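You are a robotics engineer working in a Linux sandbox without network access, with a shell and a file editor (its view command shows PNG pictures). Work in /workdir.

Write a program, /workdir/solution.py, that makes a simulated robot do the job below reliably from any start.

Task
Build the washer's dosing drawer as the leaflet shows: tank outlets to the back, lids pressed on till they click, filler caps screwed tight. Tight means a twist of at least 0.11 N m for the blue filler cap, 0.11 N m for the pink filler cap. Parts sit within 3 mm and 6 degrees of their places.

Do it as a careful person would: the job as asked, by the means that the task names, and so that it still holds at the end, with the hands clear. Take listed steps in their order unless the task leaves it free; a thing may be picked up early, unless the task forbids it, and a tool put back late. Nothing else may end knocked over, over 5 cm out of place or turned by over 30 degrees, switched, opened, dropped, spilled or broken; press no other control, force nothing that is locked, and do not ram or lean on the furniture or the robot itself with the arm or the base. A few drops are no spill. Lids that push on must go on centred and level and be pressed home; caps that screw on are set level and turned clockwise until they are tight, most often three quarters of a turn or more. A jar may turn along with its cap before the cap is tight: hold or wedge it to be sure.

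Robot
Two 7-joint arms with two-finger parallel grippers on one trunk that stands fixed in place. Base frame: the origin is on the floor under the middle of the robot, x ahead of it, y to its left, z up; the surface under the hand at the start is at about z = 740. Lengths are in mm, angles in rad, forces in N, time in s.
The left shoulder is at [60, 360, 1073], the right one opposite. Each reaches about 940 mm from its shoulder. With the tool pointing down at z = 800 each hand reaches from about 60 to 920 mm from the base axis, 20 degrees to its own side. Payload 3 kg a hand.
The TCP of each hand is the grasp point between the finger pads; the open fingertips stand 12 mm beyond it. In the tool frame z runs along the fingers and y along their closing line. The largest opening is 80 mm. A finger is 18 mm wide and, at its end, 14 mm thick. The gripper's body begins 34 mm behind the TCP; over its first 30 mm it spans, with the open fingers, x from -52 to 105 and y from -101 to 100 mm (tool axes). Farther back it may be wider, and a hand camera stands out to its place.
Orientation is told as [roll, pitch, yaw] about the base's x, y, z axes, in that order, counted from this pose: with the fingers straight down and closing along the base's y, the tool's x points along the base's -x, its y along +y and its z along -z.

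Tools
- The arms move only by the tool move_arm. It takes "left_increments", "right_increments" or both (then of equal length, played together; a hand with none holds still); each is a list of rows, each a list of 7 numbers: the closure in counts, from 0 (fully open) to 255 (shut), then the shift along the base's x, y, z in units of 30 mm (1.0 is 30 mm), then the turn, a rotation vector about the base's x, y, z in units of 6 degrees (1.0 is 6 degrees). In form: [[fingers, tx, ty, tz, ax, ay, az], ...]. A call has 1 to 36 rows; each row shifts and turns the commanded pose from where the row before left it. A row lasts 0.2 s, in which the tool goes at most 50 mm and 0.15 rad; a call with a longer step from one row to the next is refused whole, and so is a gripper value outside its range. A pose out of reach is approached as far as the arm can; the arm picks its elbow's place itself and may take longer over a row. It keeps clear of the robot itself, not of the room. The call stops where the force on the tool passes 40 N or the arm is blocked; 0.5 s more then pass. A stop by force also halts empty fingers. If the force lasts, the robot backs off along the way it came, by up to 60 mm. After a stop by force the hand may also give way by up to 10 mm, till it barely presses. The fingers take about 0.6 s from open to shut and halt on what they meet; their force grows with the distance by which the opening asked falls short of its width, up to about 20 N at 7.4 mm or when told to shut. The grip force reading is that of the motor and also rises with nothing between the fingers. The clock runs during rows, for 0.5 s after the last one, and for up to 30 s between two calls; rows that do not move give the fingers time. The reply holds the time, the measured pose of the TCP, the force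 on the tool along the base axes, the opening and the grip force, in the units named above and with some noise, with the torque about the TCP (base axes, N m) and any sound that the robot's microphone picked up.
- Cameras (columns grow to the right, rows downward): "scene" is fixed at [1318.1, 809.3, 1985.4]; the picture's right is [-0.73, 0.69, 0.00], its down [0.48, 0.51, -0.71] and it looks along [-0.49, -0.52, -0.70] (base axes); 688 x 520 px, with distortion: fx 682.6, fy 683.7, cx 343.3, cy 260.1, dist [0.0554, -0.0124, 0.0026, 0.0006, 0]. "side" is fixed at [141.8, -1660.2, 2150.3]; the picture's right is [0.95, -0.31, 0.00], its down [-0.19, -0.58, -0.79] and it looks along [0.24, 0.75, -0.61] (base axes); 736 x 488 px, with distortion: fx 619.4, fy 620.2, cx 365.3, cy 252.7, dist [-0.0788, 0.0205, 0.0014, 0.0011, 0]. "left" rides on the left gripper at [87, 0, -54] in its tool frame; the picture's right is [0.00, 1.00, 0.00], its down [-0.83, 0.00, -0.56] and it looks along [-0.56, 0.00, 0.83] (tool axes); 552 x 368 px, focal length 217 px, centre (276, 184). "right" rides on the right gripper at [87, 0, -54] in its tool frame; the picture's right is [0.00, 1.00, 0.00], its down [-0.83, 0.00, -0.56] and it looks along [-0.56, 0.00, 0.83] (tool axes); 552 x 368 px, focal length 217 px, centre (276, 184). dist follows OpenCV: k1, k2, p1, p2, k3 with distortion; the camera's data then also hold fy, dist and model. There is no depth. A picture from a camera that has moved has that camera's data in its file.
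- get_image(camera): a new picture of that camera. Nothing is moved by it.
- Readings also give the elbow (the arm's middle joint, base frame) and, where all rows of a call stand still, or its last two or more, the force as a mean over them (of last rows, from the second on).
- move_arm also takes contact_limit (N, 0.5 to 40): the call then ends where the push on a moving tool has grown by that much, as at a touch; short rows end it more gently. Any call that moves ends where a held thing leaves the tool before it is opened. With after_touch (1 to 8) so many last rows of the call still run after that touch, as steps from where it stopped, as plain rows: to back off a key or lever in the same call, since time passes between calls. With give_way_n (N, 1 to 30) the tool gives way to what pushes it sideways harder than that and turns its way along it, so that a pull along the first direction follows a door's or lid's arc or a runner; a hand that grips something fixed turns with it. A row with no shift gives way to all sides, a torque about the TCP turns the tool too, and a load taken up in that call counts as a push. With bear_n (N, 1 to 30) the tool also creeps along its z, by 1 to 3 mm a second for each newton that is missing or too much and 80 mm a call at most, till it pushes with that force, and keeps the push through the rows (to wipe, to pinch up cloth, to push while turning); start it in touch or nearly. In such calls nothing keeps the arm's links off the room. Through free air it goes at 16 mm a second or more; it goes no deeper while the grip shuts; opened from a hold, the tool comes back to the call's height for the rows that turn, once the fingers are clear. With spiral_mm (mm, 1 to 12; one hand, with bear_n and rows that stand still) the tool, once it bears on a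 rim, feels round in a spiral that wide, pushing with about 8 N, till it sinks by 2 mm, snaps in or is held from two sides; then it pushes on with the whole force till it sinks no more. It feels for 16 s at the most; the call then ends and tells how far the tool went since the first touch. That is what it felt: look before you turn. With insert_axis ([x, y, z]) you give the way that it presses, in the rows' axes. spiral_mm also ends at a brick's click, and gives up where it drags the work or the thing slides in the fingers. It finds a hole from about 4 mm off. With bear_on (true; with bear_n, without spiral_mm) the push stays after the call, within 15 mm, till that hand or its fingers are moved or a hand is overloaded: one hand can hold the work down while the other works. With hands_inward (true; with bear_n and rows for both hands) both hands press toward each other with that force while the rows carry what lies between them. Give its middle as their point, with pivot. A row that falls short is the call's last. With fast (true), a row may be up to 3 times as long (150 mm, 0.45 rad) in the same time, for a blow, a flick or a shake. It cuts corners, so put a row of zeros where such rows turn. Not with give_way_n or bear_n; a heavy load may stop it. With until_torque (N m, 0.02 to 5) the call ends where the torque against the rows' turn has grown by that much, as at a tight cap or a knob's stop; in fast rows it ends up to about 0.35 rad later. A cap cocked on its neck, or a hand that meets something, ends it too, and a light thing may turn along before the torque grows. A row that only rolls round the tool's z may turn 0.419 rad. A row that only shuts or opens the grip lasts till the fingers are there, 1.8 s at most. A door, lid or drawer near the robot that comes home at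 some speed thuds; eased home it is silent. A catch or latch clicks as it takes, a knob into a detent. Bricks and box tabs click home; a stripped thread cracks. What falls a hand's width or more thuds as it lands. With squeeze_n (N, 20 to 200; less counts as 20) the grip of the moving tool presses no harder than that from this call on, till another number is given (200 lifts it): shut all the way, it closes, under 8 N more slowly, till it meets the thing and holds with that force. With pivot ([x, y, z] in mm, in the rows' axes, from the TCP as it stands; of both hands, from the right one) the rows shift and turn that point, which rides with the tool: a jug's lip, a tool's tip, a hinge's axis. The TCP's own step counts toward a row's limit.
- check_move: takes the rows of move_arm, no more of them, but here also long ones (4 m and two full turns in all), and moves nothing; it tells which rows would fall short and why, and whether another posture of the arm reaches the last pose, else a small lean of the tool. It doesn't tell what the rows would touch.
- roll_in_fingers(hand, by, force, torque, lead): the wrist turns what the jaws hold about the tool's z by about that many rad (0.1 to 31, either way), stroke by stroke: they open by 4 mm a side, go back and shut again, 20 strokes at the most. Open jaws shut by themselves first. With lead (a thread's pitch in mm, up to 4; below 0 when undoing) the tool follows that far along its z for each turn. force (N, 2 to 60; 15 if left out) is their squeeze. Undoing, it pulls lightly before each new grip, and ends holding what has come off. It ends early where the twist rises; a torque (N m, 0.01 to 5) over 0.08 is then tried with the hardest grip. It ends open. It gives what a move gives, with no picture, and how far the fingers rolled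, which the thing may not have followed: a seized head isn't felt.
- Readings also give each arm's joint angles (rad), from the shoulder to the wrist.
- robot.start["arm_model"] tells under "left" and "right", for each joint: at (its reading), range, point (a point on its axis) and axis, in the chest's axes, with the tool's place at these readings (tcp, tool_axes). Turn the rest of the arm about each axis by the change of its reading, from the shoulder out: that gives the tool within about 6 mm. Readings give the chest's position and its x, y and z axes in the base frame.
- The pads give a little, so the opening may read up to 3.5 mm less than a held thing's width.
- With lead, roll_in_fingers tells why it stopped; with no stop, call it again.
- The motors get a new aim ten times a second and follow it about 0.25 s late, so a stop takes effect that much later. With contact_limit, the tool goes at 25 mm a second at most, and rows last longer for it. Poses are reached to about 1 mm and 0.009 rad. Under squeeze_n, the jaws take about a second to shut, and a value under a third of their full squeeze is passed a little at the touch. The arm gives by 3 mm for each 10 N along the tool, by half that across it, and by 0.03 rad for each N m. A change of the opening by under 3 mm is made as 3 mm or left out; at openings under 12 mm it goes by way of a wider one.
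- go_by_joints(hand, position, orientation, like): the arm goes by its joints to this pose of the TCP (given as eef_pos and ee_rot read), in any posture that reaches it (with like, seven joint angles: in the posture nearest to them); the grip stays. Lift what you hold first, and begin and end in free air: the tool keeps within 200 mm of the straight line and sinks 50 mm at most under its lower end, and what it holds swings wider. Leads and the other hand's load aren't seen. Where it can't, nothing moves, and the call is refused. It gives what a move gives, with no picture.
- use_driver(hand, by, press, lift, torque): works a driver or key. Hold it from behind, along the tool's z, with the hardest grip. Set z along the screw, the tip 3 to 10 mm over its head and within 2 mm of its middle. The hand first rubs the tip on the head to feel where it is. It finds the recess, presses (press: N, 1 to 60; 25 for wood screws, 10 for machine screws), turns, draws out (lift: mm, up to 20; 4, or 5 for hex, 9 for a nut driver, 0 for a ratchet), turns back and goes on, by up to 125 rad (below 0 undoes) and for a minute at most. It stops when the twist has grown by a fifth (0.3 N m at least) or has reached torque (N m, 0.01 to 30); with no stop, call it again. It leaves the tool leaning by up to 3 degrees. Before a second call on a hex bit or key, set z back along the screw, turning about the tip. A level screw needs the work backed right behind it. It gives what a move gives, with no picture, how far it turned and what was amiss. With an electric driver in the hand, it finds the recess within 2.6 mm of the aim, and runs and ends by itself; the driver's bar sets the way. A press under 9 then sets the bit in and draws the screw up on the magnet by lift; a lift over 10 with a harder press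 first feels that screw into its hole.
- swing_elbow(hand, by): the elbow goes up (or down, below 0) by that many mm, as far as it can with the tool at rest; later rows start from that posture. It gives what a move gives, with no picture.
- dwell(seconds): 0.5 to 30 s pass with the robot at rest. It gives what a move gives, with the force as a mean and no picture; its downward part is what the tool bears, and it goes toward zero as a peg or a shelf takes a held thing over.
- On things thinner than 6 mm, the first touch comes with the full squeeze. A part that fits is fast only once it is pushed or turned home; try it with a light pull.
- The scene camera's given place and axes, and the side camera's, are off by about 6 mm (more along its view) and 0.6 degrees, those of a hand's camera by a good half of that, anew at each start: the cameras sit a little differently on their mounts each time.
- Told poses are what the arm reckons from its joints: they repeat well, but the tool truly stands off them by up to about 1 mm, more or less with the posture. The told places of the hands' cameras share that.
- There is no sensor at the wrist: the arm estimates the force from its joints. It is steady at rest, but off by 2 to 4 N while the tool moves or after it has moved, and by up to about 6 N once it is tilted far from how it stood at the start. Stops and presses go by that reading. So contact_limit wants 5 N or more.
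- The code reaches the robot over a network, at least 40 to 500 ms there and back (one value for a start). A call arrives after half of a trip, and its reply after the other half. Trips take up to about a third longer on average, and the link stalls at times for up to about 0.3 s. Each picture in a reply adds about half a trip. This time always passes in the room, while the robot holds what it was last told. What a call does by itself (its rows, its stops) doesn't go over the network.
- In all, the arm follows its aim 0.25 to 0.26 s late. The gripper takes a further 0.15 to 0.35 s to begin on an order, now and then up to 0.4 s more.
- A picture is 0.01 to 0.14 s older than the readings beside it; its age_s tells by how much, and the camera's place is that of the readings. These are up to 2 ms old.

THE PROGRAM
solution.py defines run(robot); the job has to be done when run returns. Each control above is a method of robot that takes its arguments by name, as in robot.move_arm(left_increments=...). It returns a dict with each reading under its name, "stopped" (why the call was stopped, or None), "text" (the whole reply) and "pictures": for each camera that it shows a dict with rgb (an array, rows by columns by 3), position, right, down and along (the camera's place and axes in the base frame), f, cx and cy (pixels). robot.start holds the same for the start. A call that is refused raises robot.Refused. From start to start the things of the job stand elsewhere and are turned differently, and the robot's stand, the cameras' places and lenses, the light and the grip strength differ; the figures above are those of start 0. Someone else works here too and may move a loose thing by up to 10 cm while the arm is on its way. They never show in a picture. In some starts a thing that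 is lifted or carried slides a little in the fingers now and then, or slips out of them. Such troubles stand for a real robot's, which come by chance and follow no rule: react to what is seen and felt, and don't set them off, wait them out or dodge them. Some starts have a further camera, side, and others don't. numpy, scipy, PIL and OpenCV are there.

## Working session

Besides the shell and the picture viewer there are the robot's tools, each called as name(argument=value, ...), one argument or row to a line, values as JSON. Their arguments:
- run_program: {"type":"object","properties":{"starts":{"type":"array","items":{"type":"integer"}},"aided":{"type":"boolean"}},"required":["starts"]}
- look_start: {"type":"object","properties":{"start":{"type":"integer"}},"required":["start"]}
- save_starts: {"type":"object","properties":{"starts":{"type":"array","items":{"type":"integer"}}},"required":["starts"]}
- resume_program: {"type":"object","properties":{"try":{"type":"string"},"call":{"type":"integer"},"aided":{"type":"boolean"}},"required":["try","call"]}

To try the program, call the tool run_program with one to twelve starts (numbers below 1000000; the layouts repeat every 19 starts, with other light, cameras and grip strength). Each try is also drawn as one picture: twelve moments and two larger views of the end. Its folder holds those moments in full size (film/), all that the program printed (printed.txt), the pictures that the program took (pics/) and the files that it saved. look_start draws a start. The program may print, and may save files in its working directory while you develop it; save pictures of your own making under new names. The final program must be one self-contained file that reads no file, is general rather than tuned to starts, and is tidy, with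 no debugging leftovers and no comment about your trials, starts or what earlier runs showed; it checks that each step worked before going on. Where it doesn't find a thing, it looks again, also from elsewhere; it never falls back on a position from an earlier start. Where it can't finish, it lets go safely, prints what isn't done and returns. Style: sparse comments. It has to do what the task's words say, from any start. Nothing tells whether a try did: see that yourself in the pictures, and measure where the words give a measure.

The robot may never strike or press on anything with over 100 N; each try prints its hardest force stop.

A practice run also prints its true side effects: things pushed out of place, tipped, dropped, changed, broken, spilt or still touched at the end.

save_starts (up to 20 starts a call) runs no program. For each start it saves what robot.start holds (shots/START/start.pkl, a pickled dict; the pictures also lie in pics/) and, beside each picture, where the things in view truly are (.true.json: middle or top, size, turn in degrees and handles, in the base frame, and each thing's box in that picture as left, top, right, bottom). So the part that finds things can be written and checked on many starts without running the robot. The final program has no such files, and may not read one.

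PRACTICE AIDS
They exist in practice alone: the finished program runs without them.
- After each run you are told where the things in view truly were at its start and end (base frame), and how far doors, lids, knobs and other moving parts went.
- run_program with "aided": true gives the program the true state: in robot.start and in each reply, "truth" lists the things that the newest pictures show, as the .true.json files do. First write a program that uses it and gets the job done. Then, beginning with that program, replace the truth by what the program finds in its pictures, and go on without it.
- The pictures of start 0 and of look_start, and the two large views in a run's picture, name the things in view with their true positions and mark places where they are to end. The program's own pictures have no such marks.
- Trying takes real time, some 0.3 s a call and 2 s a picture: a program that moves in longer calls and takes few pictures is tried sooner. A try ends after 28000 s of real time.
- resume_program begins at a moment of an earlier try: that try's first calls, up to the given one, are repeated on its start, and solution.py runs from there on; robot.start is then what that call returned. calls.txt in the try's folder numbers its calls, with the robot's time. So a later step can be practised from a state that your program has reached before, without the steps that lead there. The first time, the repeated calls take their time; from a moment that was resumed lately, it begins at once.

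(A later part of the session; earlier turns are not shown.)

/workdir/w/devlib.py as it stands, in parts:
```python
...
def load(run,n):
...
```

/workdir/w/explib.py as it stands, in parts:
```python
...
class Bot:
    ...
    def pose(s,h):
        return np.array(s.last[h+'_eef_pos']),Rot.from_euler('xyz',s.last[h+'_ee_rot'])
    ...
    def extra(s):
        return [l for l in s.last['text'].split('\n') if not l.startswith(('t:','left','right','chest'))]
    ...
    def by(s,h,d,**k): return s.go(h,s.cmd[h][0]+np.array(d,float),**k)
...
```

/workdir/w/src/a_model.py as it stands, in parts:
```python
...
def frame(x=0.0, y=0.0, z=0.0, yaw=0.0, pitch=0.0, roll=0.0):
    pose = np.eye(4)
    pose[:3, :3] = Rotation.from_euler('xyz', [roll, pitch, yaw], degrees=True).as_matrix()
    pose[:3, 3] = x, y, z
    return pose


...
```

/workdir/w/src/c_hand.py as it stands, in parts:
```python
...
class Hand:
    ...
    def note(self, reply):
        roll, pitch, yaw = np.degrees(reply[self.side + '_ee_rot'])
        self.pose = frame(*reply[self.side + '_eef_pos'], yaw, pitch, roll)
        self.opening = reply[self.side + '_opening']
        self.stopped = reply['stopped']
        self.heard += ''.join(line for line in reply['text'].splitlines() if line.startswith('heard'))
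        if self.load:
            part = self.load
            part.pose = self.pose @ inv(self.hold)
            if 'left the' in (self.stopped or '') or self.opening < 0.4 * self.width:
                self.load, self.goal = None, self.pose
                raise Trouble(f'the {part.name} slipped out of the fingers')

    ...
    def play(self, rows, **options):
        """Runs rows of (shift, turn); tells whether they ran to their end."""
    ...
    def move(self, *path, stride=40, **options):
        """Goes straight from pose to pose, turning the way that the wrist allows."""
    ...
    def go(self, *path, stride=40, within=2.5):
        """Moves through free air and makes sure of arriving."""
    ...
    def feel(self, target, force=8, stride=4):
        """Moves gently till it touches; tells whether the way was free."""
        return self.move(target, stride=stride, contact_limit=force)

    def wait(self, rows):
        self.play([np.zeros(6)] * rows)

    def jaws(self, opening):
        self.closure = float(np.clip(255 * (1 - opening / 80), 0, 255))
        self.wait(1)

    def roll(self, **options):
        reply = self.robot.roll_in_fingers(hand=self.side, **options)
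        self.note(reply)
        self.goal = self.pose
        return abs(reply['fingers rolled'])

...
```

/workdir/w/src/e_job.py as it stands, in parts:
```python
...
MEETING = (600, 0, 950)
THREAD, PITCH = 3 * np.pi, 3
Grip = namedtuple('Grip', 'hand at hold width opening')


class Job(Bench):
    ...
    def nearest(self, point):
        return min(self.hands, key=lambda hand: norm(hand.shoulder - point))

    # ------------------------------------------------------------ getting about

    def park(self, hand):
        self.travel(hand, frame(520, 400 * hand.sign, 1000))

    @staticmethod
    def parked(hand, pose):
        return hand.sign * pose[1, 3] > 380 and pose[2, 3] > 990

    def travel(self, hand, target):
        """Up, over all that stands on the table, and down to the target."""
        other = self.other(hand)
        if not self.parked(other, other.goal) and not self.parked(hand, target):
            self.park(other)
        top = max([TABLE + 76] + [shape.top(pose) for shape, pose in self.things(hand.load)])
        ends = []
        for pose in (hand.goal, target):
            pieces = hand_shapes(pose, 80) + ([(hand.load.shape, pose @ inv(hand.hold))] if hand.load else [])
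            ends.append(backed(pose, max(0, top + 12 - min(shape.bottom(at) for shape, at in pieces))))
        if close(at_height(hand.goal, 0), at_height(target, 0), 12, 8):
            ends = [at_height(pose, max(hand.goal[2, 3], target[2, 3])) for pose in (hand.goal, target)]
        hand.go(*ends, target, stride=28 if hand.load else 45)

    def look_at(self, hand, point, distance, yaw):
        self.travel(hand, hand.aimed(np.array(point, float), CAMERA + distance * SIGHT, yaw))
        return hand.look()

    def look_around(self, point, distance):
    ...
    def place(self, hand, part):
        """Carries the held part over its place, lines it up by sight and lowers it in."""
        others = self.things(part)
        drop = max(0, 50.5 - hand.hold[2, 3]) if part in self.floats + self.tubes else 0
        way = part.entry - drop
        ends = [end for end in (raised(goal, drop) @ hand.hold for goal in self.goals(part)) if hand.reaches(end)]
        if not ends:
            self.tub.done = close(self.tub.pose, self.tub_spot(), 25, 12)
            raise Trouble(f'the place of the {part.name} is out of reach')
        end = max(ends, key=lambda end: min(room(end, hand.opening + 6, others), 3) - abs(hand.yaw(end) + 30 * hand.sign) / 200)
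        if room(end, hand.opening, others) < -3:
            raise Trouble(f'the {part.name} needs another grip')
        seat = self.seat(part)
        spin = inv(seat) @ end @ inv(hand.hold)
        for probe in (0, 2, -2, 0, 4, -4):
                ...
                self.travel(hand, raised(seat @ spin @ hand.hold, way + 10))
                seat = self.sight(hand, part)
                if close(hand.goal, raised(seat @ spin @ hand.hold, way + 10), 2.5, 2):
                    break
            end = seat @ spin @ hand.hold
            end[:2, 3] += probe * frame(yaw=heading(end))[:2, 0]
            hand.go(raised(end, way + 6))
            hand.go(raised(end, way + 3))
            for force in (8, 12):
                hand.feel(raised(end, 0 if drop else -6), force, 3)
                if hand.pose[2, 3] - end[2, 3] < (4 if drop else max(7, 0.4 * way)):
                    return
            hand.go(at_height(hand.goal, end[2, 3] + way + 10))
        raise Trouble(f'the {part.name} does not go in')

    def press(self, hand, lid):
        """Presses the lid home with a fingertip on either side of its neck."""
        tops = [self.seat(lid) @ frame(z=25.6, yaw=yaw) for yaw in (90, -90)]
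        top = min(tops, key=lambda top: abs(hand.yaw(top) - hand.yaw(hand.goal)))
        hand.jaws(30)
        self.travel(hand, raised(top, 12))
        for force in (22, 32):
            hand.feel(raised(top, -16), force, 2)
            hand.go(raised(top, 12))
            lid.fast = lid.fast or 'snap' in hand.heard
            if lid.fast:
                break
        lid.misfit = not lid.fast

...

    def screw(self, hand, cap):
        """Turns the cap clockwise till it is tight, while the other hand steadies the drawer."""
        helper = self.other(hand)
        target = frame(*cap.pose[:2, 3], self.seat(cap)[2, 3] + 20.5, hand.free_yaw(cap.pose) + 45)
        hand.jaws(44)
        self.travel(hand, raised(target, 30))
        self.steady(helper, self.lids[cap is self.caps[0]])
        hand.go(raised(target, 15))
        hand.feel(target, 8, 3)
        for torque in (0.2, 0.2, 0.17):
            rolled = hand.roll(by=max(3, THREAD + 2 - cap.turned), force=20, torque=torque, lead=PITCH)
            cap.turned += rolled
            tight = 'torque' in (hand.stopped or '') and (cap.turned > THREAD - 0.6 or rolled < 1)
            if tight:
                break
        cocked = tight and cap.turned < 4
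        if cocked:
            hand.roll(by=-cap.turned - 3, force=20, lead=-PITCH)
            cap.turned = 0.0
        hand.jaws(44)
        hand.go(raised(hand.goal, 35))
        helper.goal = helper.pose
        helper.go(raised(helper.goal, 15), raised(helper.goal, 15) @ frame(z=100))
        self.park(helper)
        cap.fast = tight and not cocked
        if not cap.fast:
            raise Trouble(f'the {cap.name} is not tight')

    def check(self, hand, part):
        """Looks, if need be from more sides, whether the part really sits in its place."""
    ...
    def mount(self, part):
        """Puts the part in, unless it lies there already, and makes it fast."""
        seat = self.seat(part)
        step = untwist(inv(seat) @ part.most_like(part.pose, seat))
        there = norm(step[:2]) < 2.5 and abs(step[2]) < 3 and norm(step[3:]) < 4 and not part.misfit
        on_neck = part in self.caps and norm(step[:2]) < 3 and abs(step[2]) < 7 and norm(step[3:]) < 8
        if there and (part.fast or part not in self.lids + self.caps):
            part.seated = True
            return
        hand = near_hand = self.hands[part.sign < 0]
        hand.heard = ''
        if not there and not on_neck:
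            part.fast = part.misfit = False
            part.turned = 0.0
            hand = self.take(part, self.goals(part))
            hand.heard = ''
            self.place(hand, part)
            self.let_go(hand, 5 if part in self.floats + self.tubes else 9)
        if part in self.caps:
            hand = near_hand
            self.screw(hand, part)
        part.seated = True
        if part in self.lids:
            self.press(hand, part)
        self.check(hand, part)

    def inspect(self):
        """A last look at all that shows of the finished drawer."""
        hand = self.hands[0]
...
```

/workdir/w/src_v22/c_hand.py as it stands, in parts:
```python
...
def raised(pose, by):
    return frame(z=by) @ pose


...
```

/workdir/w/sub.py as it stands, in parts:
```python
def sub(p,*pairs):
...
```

```bash
cd /workdir/w; cp -r src src_v38; grep -n "roll" ../runs/037_start25/calls.txt; sed -n 483,484p ../runs/037_start25/calls.txt; grep -B6 "roll 8.168" ../runs/037_start25/log.txt | cut -c1-120; cat > /tmp/e.py <<'EOF'
exec(open('/workdir/w/sub.py').read())
sub('src/c_hand.py',
('''        self.stopped = reply['stopped']
''','''        self.torque = reply[self.side + '_wrist_torque'][2]
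        self.stopped = reply['stopped']
'''),
('''    def wait(self, rows):
        self.play([np.zeros(6)] * rows)

    def jaws(self, opening):
        self.closure = float(np.clip(255 * (1 - opening / 80), 0, 255))
        self.wait(1)
''','''    def jaws(self, opening, **options):
        self.closure = float(np.clip(255 * (1 - opening / 80), 0, 255))
        self.play([np.zeros(6)], **options)

    def twist(self, steps, angle):
        """Turns clockwise step by step; gives the mean torque, since single readings are rough."""
        torques = []
        for _ in range(steps):
            self.play([np.array([0, 0, 0, 0, 0, -angle / 2])] * 2)
            torques.append(self.torque)
        return np.mean(torques)
'''))
sub('src/e_job.py',
('''THREAD, PITCH = 3 * np.pi, 3
''','''PITCH = 3
EASY_THREAD = 8.3  # rad that a cap runs on before it begins to seal
TIGHT = 0.11  # N m
'''),
('''            for force in (8, 12):
                hand.feel(raised(end, 0 if drop else -6), force, 3)
''','''            for force in (8, 12):
                hand.feel(raised(end, -beyond), force, 3)
'''),
('''        way = part.entry - drop
''','''        way = part.entry - drop
        beyond = 0 if drop or part in self.lids else 6  # a lid that is pushed while held latches short of home
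'''),
('''        hand.jaws(30)
        self.travel(hand, raised(top, 12))
''','''        hand.jaws(38)
        self.travel(hand, raised(top, 12))
'''),
(('''        for torque in (0.2, 0.2, 0.17):
''','''        hand.jaws(44)
        hand.go(raised(hand.goal, 35))
'''),'''        if cap.turned < EASY_THREAD - 0.5:
            cap.turned += hand.roll(by=EASY_THREAD - cap.turned, force=20, torque=0.2, lead=PITCH)
        if hand.stopped and cap.turned < 4:
            hand.roll(by=-cap.turned - 3, force=20, lead=-PITCH)
            cap.turned = 0.0
        else:
            cap.fast = any(self.tighten(hand, raised(target, -PITCH)) for _ in range(4))
'''),
('''        cap.fast = tight and not cocked
''',''),
('''    def screw(self, hand, cap):
''','''    @staticmethod
    def tighten(hand, start):
        """One slow stroke with a grip that slips before the lid would work loose; tells whether the cap is tight."""
        hand.jaws(44)
        hand.go(start)
        idle = hand.twist(6, 2)
        hand.jaws(0, squeeze_n=23)
        hand.move(hand.goal @ frame(z=-0.5, yaw=-64))
        torque = hand.twist(6, 6) - idle
        held = hand.opening > 28
        hand.jaws(44, squeeze_n=200)
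        return held and torque > TIGHT

    def screw(self, hand, cap):
'''),
('''            self.press(hand, part)
        self.check(hand, part)
''','''            self.press(hand, part)
        self.check(hand, part)
        if part in self.caps and 'pop' in hand.heard:
            part.parent.fast = part.parent.done = False
'''))
EOF
cat sub.py; python3 /tmp/e.py; sed -n '/def screw/,/def check/p' src/e_job.py; grep -n "wait(" src/*.py hooks.py
```

```text
450:450 1025.3 s roll_in_fingers
484:484 1143.8 s roll_in_fingers
485:485 1157.5 s roll_in_fingers
486:486 1170.1 s roll_in_fingers
483 1083.5 s move_arm
484 1143.8 s roll_in_fingers
 473    play r 7 [8] (609.8 -173.9 832.5 y33.2 t-0.1,0.4) STOP
 473   place ok ['pink filler cap'] t=1065
 478    shut 0.0 (519.2 399.3 999.1 y-0.0 t-0.3,-0.3)
 480    play l 9 [6] (557.3 -37.8 827.8 y-86.8 t-0.2,-48.5) STOP
 481    play l 1  (559.3 -37.8 827.5 y-87.1 t0.3,-48.9) e [2.  0.  9.7] F [-1.5 -1.9 21.1]
 483    play r 5 [8] (609.8 -174.0 834.1 y108.8) e [ 0.2  0.1 -0.6]
 484    roll 8.168 (607.6 -176.2 832.5 y179.5 t-0.3,-0.1) None
def sub(p,*pairs):
    p='/workdir/w/'+p; s=open(p).read()
    for a,b in pairs:
        if isinstance(a,tuple):
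            i=s.index(a[0]); j=s.index(a[1],i) if a[1] else len(s); s=s[:i]+b+s[j:]
        else:
            assert a in s,a; s=s.replace(a,b)
    open(p,'w').write(s)
    def screw(self, hand, cap):
        """Turns the cap clockwise till it is tight, while the other hand steadies the drawer."""
        helper = self.other(hand)
        target = frame(*cap.pose[:2, 3], self.seat(cap)[2, 3] + 20.5, hand.free_yaw(cap.pose) + 45)
        hand.jaws(44)
        self.travel(hand, raised(target, 30))
        self.steady(helper, self.lids[cap is self.caps[0]])
        hand.go(raised(target, 15))
        hand.feel(target, 8, 3)
        if cap.turned < EASY_THREAD - 0.5:
            cap.turned += hand.roll(by=EASY_THREAD - cap.turned, force=20, torque=0.2, lead=PITCH)
        if hand.stopped and cap.turned < 4:
            hand.roll(by=-cap.turned - 3, force=20, lead=-PITCH)
            cap.turned = 0.0
        else:
            cap.fast = any(self.tighten(hand, raised(target, -PITCH)) for _ in range(4))
        hand.jaws(44)
        hand.go(raised(hand.goal, 35))
        helper.goal = helper.pose
        helper.go(raised(helper.goal, 15), raised(helper.goal, 15) @ frame(z=100))
        self.park(helper)
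        if not cap.fast:
            raise Trouble(f'the {cap.name} is not tight')

    def check(self, hand, part):
```

```bash
cd /workdir; cat w/explib.py > solution.py; cat >> solution.py <<'EOF'
def run(robot):
    b=Bot(robot); S='right'; b.grip[S]=255*(1-44/80); b.grip['left']=255
    def J(t): print(t,'yaw %.0f'%b.pose(S)[1].as_euler('xyz',degrees=True)[2],b.pose(S)[0],b.last[S+'_joint angles'],b.last[S+'_elbow'],b.extra())
    J('start'); print('left',b.last['left_joint angles'],b.last['left_elbow'])
    for i in range(4):
        b.move(S,[[b.grip[S],0,0,0,0,0,-8/6]]*4); J('cw')
EOF
python3 - <<'EOF'
import pickle
s=pickle.load(open('/workdir/shots/0/start.pkl','rb')); print(s['arm_model']['right']['range'])
EOF
```

```text
[[-2.86234, 2.86234], [-1.72788, 1.72788], [-2.86234, 2.86234], [0.10472, 3.03687], [-2.86234, 2.86234], [-0.57596, 3.12414], [-3.64774, 2.07694]]
```

resume_program(
  try="037_start25",
  call=483,
)

```text
start 25: the program ran to its end; ended at 1089 s after 4 calls; force stops 0; side effects: dd lid0 is still touched; picture: runs/051_start25/film.png
truly, at the start (base frame, mm): drawer tub middle [703.0, -103.0, 758.0], turned -164.0 degrees; blue tank middle [647.0, 153.0, 774.0], turned -79.0 degrees; filter tube middle [555.0, 304.0, 768.0], turned -79.0 degrees; level float middle [612.0, 312.0, 752.0], turned -79.0 degrees; pink tank middle [640.0, -292.0, 774.0], turned -90.0 degrees; filter tube middle [580.0, -458.0, 768.0], turned -90.0 degrees; level float middle [637.0, -454.0, 752.0], turned -90.0 degrees; gel flap middle [758.0, -310.0, 768.0], turned -90.0 degrees; drawer front middle [754.0, 254.0, 779.0], turned -79.0 degrees; blue tank lid middle [623.0, 236.0, 755.0], turned -79.0 degrees; blue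 filler cap middle [674.0, 324.0, 751.0], turned -79.0 degrees; pink tank lid middle [633.0, -378.0, 755.0], turned -90.0 degrees; pink filler cap middle [700.0, -454.0, 751.0], turned -90.0 degrees; detergent parts tray middle [666.0, 237.0, 746.0], turned -79.0 degrees; softener parts tray middle [675.0, -370.0, 748.0], turned -90.0 degrees
truly, at the end (base frame, mm): drawer tub middle [601.0, -118.0, 758.0], turned -87.0 degrees; blue tank middle [611.0, -57.0, 774.0], turned -87.0 degrees; filter tube middle [640.0, -55.0, 772.0], turned -104.0 degrees; level float middle [572.0, -59.0, 756.0], turned -120.0 degrees; pink tank middle [616.0, -178.0, 774.0], turned -87.0 degrees; filter tube middle [608.0, -174.0, 756.0], turned -118.0 degrees; level float middle [576.0, -180.0, 756.0], turned -70.0 degrees; gel flap middle [588.0, -118.0, 768.0], turned 93.0 degrees; drawer front middle [754.0, 254.0, 779.0], turned -79.0 degrees; blue tank lid middle [604.0, -57.0, 810.0], turned -87.0 degrees; blue filler cap middle [603.0, -57.0, 820.0], turned 75.0 degrees; pink tank lid middle [609.0, -179.0, 811.0], turned -87.0 degrees; pink filler cap middle [609.0, -179.0, 825.0], turned -89.0 degrees; softener parts tray middle [678.0, -375.0, 748.0], turned -90.0 degrees; detergent parts tray middle [666.0, 237.0, 746.0], turned -79.0 degrees; drawer leaflet middle [1044.0, -125.0, 873.0], turned -93.0 degrees
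truly, parts that move: green mailer left front ear turns from 90 (shut) to 0 (open) degrees: -0 at the start, -0 to -0 on the way, -0 at the end; green mailer right front ear turns from 90 (shut) to 0 (open) degrees: -0 at the start, -0 to -0 on the way, -0 at the end
start yaw 109 [ 609.7 -174.1  834.3] [-2.025, -0.658, 2.344, 2.059, 0.717, 0.726, -2.04] [218.1, -170.8, 1288.2] ['head pan, tilt: [-0.12, 0.796]']
left [0.222, 0.627, 0.408, 1.997, 1.47, 0.464, -2.356] [294.0, 273.9, 1284.0]
cw yaw 76 [ 609.5 -173.2  834.7] [-1.941, -0.721, 2.25, 2.049, 0.826, 0.78, -1.534] [209.1, -153.0, 1276.0] ['head pan, tilt: [-0.12, 0.796]']
cw yaw 44 [ 609.7 -173.5  835. ] [-1.883, -0.773, 2.182, 2.042, 0.902, 0.822, -1.023] [202.1, -137.9, 1265.8] ['head pan, tilt: [-0.12, 0.796]']
cw yaw 12 [ 609.7 -174.   834.5] [-1.826, -0.843, 2.108, 2.033, 0.99, 0.88, -0.511] [195.0, -122.0, 1251.9] ['head pan, tilt: [-0.12, 0.796]']
cw yaw -20 [ 609.  -173.7  834.9] [-1.777, -0.911, 2.044, 2.025, 1.061, 0.937, 0.019] [186.8, -108.0, 1237.0] ['head pan, tilt: [-0.12, 0.796]']
```

```bash
cd /workdir; cat w/explib.py > solution.py; cat >> solution.py <<'EOF'
def run(robot):
    b=Bot(robot); S='right'; b.grip[S]=255*(1-44/80); b.grip['left']=255
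    def J(t): print(t,'yaw %.0f'%b.pose(S)[1].as_euler('xyz',degrees=True)[2],b.pose(S)[0],b.last[S+'_joint angles'],b.last[S+'_elbow'],b.extra(),b.last['t'])
    b.by(S,(0,0,120),quiet=True); b.go(S,(520,-400,1000),(0,0,0),quiet=True); J('park')
    try:
        b.last=robot.go_by_joints(hand=S,position=[520,-400,1000],orientation=[0,0,0],like=[0.068, 0.113, 0.03, 2.07, -0.003, 0.958, 0.098]); J('home')
    except robot.Refused as e: print('refused',e)
    b.cmd[S]=b.pose(S); b.go(S,(620,-300,950),(0,0,30),quiet=True); J('on')
EOF
```

```text
(no output)
```

resume_program(
  try="037_start25",
  call=483,
)

```text
start 25: the program ran to its end; ended at 1093 s after 4 calls; force stops 0; side effects: dd lid0 is still touched; picture: runs/052_start25/film.png
truly, at the start (base frame, mm): drawer tub middle [703.0, -103.0, 758.0], turned -164.0 degrees; blue tank middle [647.0, 153.0, 774.0], turned -79.0 degrees; filter tube middle [555.0, 304.0, 768.0], turned -79.0 degrees; level float middle [612.0, 312.0, 752.0], turned -79.0 degrees; pink tank middle [640.0, -292.0, 774.0], turned -90.0 degrees; filter tube middle [580.0, -458.0, 768.0], turned -90.0 degrees; level float middle [637.0, -454.0, 752.0], turned -90.0 degrees; gel flap middle [758.0, -310.0, 768.0], turned -90.0 degrees; drawer front middle [754.0, 254.0, 779.0], turned -79.0 degrees; blue tank lid middle [623.0, 236.0, 755.0], turned -79.0 degrees; blue filler cap middle [674.0, 324.0, 751.0], turned -79.0 degrees; pink tank lid middle [633.0, -378.0, 755.0], turned -90.0 degrees; pink filler cap middle [700.0, -454.0, 751.0], turned -90.0 degrees; detergent parts tray middle [666.0, 237.0, 746.0], turned -79.0 degrees; softener parts tray middle [675.0, -370.0, 748.0], turned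 -90.0 degrees
truly, at the end (base frame, mm): drawer tub middle [601.0, -118.0, 758.0], turned -87.0 degrees; blue tank middle [611.0, -57.0, 774.0], turned -87.0 degrees; pink tank middle [616.0, -178.0, 774.0], turned -87.0 degrees; gel flap middle [588.0, -118.0, 768.0], turned 93.0 degrees; drawer front middle [754.0, 254.0, 779.0], turned -79.0 degrees; blue tank lid middle [604.0, -57.0, 810.0], turned -87.0 degrees; blue filler cap middle [603.0, -57.0, 820.0], turned 75.0 degrees; pink tank lid middle [609.0, -179.0, 811.0], turned -87.0 degrees; pink filler cap middle [609.0, -179.0, 825.0], turned -89.0 degrees; softener parts tray middle [678.0, -375.0, 748.0], turned -90.0 degrees; detergent parts tray middle [666.0, 237.0, 746.0], turned -79.0 degrees
park yaw -0 [ 520.7 -399.7 1001.5] [-1.415, -0.576, 1.274, 2.412, 0.66, 1.021, -0.571] [114.1, -197.9, 1350.8] ['head pan, tilt: [-0.12, 0.796]'] 1088.9
home yaw 0 [ 520.8 -400.1 1000.1] [-0.106, -0.157, 0.021, 2.449, 0.002, 0.852, -0.089] [92.0, -362.0, 1397.9] ['head pan, tilt: [-0.12, 0.796]'] 1091.8
on yaw 30 [ 619.8 -299.3  951.2] [-0.005, 0.199, 0.113, 2.145, -0.028, 0.799, -0.396] [202.8, -351.0, 1367.0] ['head pan, tilt: [-0.12, 0.796]'] 1093.2
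```

```bash
cd /workdir; ls; ls w w/src; wc -l w/src/*; cat w/build.sh; cat w/hooks.py; cat w/drop_hook.py
```

```text
pics
runs
shots
solution.py
start0
w
w:
a.png
b.png
build.sh
devlib.py
dl.sh
drop_hook.py
explib.py
geo.py
geofit.pkl
geofit.py
hooks.py
mont.py
scenes.png
show.txt
sm.sh
src
src_v22
src_v25
src_v38
sub.py
vis0.py

w/src:
a_model.py
b_vision.py
c_hand.py
d_parts.py
e_job.py
  257 w/src/a_model.py
  326 w/src/b_vision.py
  140 w/src/c_hand.py
  219 w/src/d_parts.py
  614 w/src/e_job.py
 1556 total
#!/bin/bash
cd /workdir
python3 - "$@" <<'PY'
import glob,sys
s='\n\n'.join(open(f).read() for f in sorted(glob.glob('/workdir/w/src/[a-z]_*.py')))
if 'final' not in sys.argv:
    s+=open('/workdir/w/hooks.py').read()
    for a in sys.argv[1:]: s+='\n'+open(a).read()
compile(s,'solution.py','exec'); open('/workdir/solution.py','w').write(s); print(len(s.splitlines()),'lines')
PY


# ======== development hooks ========
import pickle as _pk, time as _tm, traceback as _tb
np.set_printoptions(suppress=True,precision=1,linewidth=200)
_LOG=open('log.txt','w'); _N={'pic':0,'call':0,'t':0}
def _log(*a): print('%4d'%_N['call'],*a,file=_LOG,flush=True)
def _P(T):
    if T is None: return 'None'
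    r=untwist(frame(yaw=-heading(T))@T)[3:5]
    return '(%.1f %.1f %.1f y%.1f'%(*T[:3,3],heading(T))+(' t%.1f,%.1f)'%tuple(r) if norm(r)>.25 else ')')
def _wrap(cls,name,after):
    f=getattr(cls,name)
    def g(*a,**k):
        try: r=f(*a,**k)
        except Exception as e:
            if not getattr(e,'_seen',0): _log('!!',name,type(e).__name__,e); e._seen=1
            raise
        after(r,*a,**k); return r
    setattr(cls,name,g)
class _Spy:
    def __init__(s,r): s._r=r
    def __getattr__(s,n):
        f=getattr(s._r,n)
        if not callable(f) or n=='Refused': return f
        def g(*a,**k):
            r=f(*a,**k); _N['call']+=1; _N['t']=r.get('t',_N['t']); _N['last']=r
            if n=='get_image': _N['pic']+=1
            for l in r['text'].splitlines():
                if l.startswith('heard'): _log('   ',l)
            if r.get('stopped') and 'changed by' not in r['stopped'] and 'torque asked' not in r['stopped']: _log('   STOPPED',r['stopped'][:110])
            return r
        return g
def _look(v,h):
    v.n=_N['pic']; J=_N.get('job')
    _pk.dump(dict(pic=_N['last']['pictures'][h.side],truth=_N['last'].get('truth'),side=h.side,pose=h.pose,opening=h.opening,mount=h.mount,clarity=h.clarity,load=h.load and h.load.name,hold=h.hold,seen=h.seen_hold,
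       trays=J.trays,holder=J.fixtures.get(HOLDER),parts={p.name:(p.pose,p.seated) for p in J.parts}),open('v%03d.pkl'%v.n,'wb'))
    _log('   pic',v.n,h.side[0],_P(h.pose))
_wrap(Hand,'look',_look)
def _play(r,h,rows,**k):
    e=(h.pose-h.goal)[:3,3]; F=np.array(_N['last'][h.side+'_contact_force'])
    if k or not r or norm(e)>2.5: _log('   play',h.side[0],len(rows),list(k.values()) or '',_P(h.pose),*(('e',e) if r else ('STOP',)),*(('F',F) if norm(F)>4.5 else ()))
_wrap(Hand,'play',_play)
_wrap(Hand,'go',lambda *a,**k:0)
_wrap(Hand,'jaws',lambda r,h,o:o==0 and _log('   shut',h.opening,_P(h.pose)))
_wrap(Hand,'roll',lambda r,h,**k:_log('   roll',r,_P(h.pose),h.stopped))
_lk=likeness; _LK=[]
def likeness(*a,**k):
    r=_lk(*a,**k); _LK.append((r,a[1])); return r
_f0=Bench.find
def _f1(J,part,views,*a,**k):
    _LK.clear(); b=part.pose; r=_f0(J,part,views,*a,**k)
    s=sorted(_LK,key=lambda x:-x[0]); _LK.clear()
    far=[m for m,T in s if part.pose is not None and not close(part.most_like(T,part.pose),part.pose,3,20)]
    _log('  find',part.name,bool(r),_P(part.pose),'%.2f/%.2f'%(s[0][0] if s else 0,far[0] if far else 0),[v.n for v in views])
    if r and b is not None and norm((b-part.pose)[:2,3])>9: _log('  MOVED',part.name,(part.pose-b)[:3,3])
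    return r
Bench.find=_f1
_tr=Bench.trace
def _t1(J,part,views,*a):
    t=_tm.process_time(); r=_tr(J,part,views,*a); _N['merit']=r[1]; _log('  trace',part.name,'%.2f'%r[1],_P(r[2]),[v.n for v in views],'%.0fs'%(_tm.process_time()-t)); return r
Bench.trace=_t1
_wrap(Job,'search',lambda r,J,p:_log(' FOUND',p.name,_P(p.pose),'%.2f'%_N.pop('merit',9)))
_wrap(Bench,'find_tray',lambda r,J,t,v:_log('  tray',_P(J.trays[t.sign])))
_cal=calibrate
def calibrate(h,*a):
    r=_cal(h,*a); _log('  cal',h.side,np.round(untwist(h.mount),2).tolist()); return r
_wrap(Job,'sight',lambda r,J,h,p:_log('  sight',p.name,'seat',_P(r)))
_fs=Job.follow_slide
def _f2(J,h,v):
    b=h.hold; _fs(J,h,v)
    if h.hold is not b: _log('   SLIDE',h.load.name,_P(inv(b)),'->',_P(inv(h.hold)))
Job.follow_slide=_f2
_wrap(Bench,'sits',lambda r,J,p,v:_log('  sits',p.name,bool(r),*((untwist(inv(J.seat(p))@_LK[-1][1]),'%.2f'%_LK[-1][0]) if _LK else ())))
_wrap(Job,'choose_grip',lambda r,J,p,*a:_log('  grip',p.name,*((r.hand.side[0],_P(p.pose@r.at),'hold',_P(r.hold),'%.0f'%r.opening) if r else ('None',))))
for _n in ('mount','set_tub','pick','place','take_up_fallen','put_down','screw','check','drag','survey','grasp','find_tub'):
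    _wrap(Job,_n,(lambda n:lambda r,J,*a,**k:n not in ('check','grasp','find_tub') and _log('' if n=='mount' else ' ',n,'ok',[x.name for x in a if isinstance(x,Part)],'t=%d'%_N['t']))(_n))
_init=Job.__init__
def _i(J,r): _N['job']=J; _init(J,r)
Job.__init__=_i
_run=run
def run(robot):
    t0=_tm.process_time()
    try: _run(_Spy(robot))
    except Exception: _log('CRASH',' '.join(l.strip().split(', ',1)[-1] for l in _tb.format_exc().splitlines() if l.startswith('  File') and not l.endswith(' g'))[-200:],_tb.format_exc().splitlines()[-1]); print(_tb.format_exc().splitlines()[-1])
    print('t',_N['t'],'calls',_N['call'],'pics',_N['pic'],'cpu',round(_tm.process_time()-t0))
# ======== drop test hook ========
import zlib as _z
_DROP={'left':None}
_pick0=Job.pick
def _pick1(J,part,choose):
    h=_pick0(J,part,choose)
    rng=np.random.default_rng(_z.crc32((part.name+str(J.hands[0].robot.start['left_eef_pos'])+str(DROP_SEED)).encode()))
    if part is not J.tub and not getattr(part,'_dropped',0) and any(w in part.name for w in DROP_PARTS) and rng.random()<DROP_P:
        part._dropped=1; h._drop=rng.uniform(.15,.95)
    return h
Job.pick=_pick1
_play0=Hand.play
def _play1(h,rows,**k):
    if h.load and getattr(h,'_drop',None) and len(rows)>4 and not k:
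        n=max(1,int(h._drop*len(rows))); h._drop=None; part=h.load
        _play0(h,rows[:n]); c=h.closure; h.load=None
        _log('  DROP',part.name,_P(h.pose@inv(h.hold)))
        h.jaws(h.opening+8); h.wait(2); h.load=part; h.closure=c; h.wait(1)
        return True
    return _play0(h,rows,**k)
Hand.play=_play1
_search0=Job.search
def _search1(J,part):
    part._n=getattr(part,'_n',0)+1
    if part._n>DROP_TRIES and part.parent and part not in J.tanks:
        _log('!! SKIP',part.name); part._skip=1; return
    return _search0(J,part)
Job.search=_search1
_mount0=Job.mount
def _mount1(J,part):
    if getattr(part,'_skip',0) or (part.parent and getattr(part.parent,'_skip',0)): part._skip=1; return
    return _mount0(J,part)
Job.mount=_mount1
_sits0=Job.sits
Job.sits=lambda J,p,v: True if getattr(p,'_skip',0) else _sits0(J,p,v)
```

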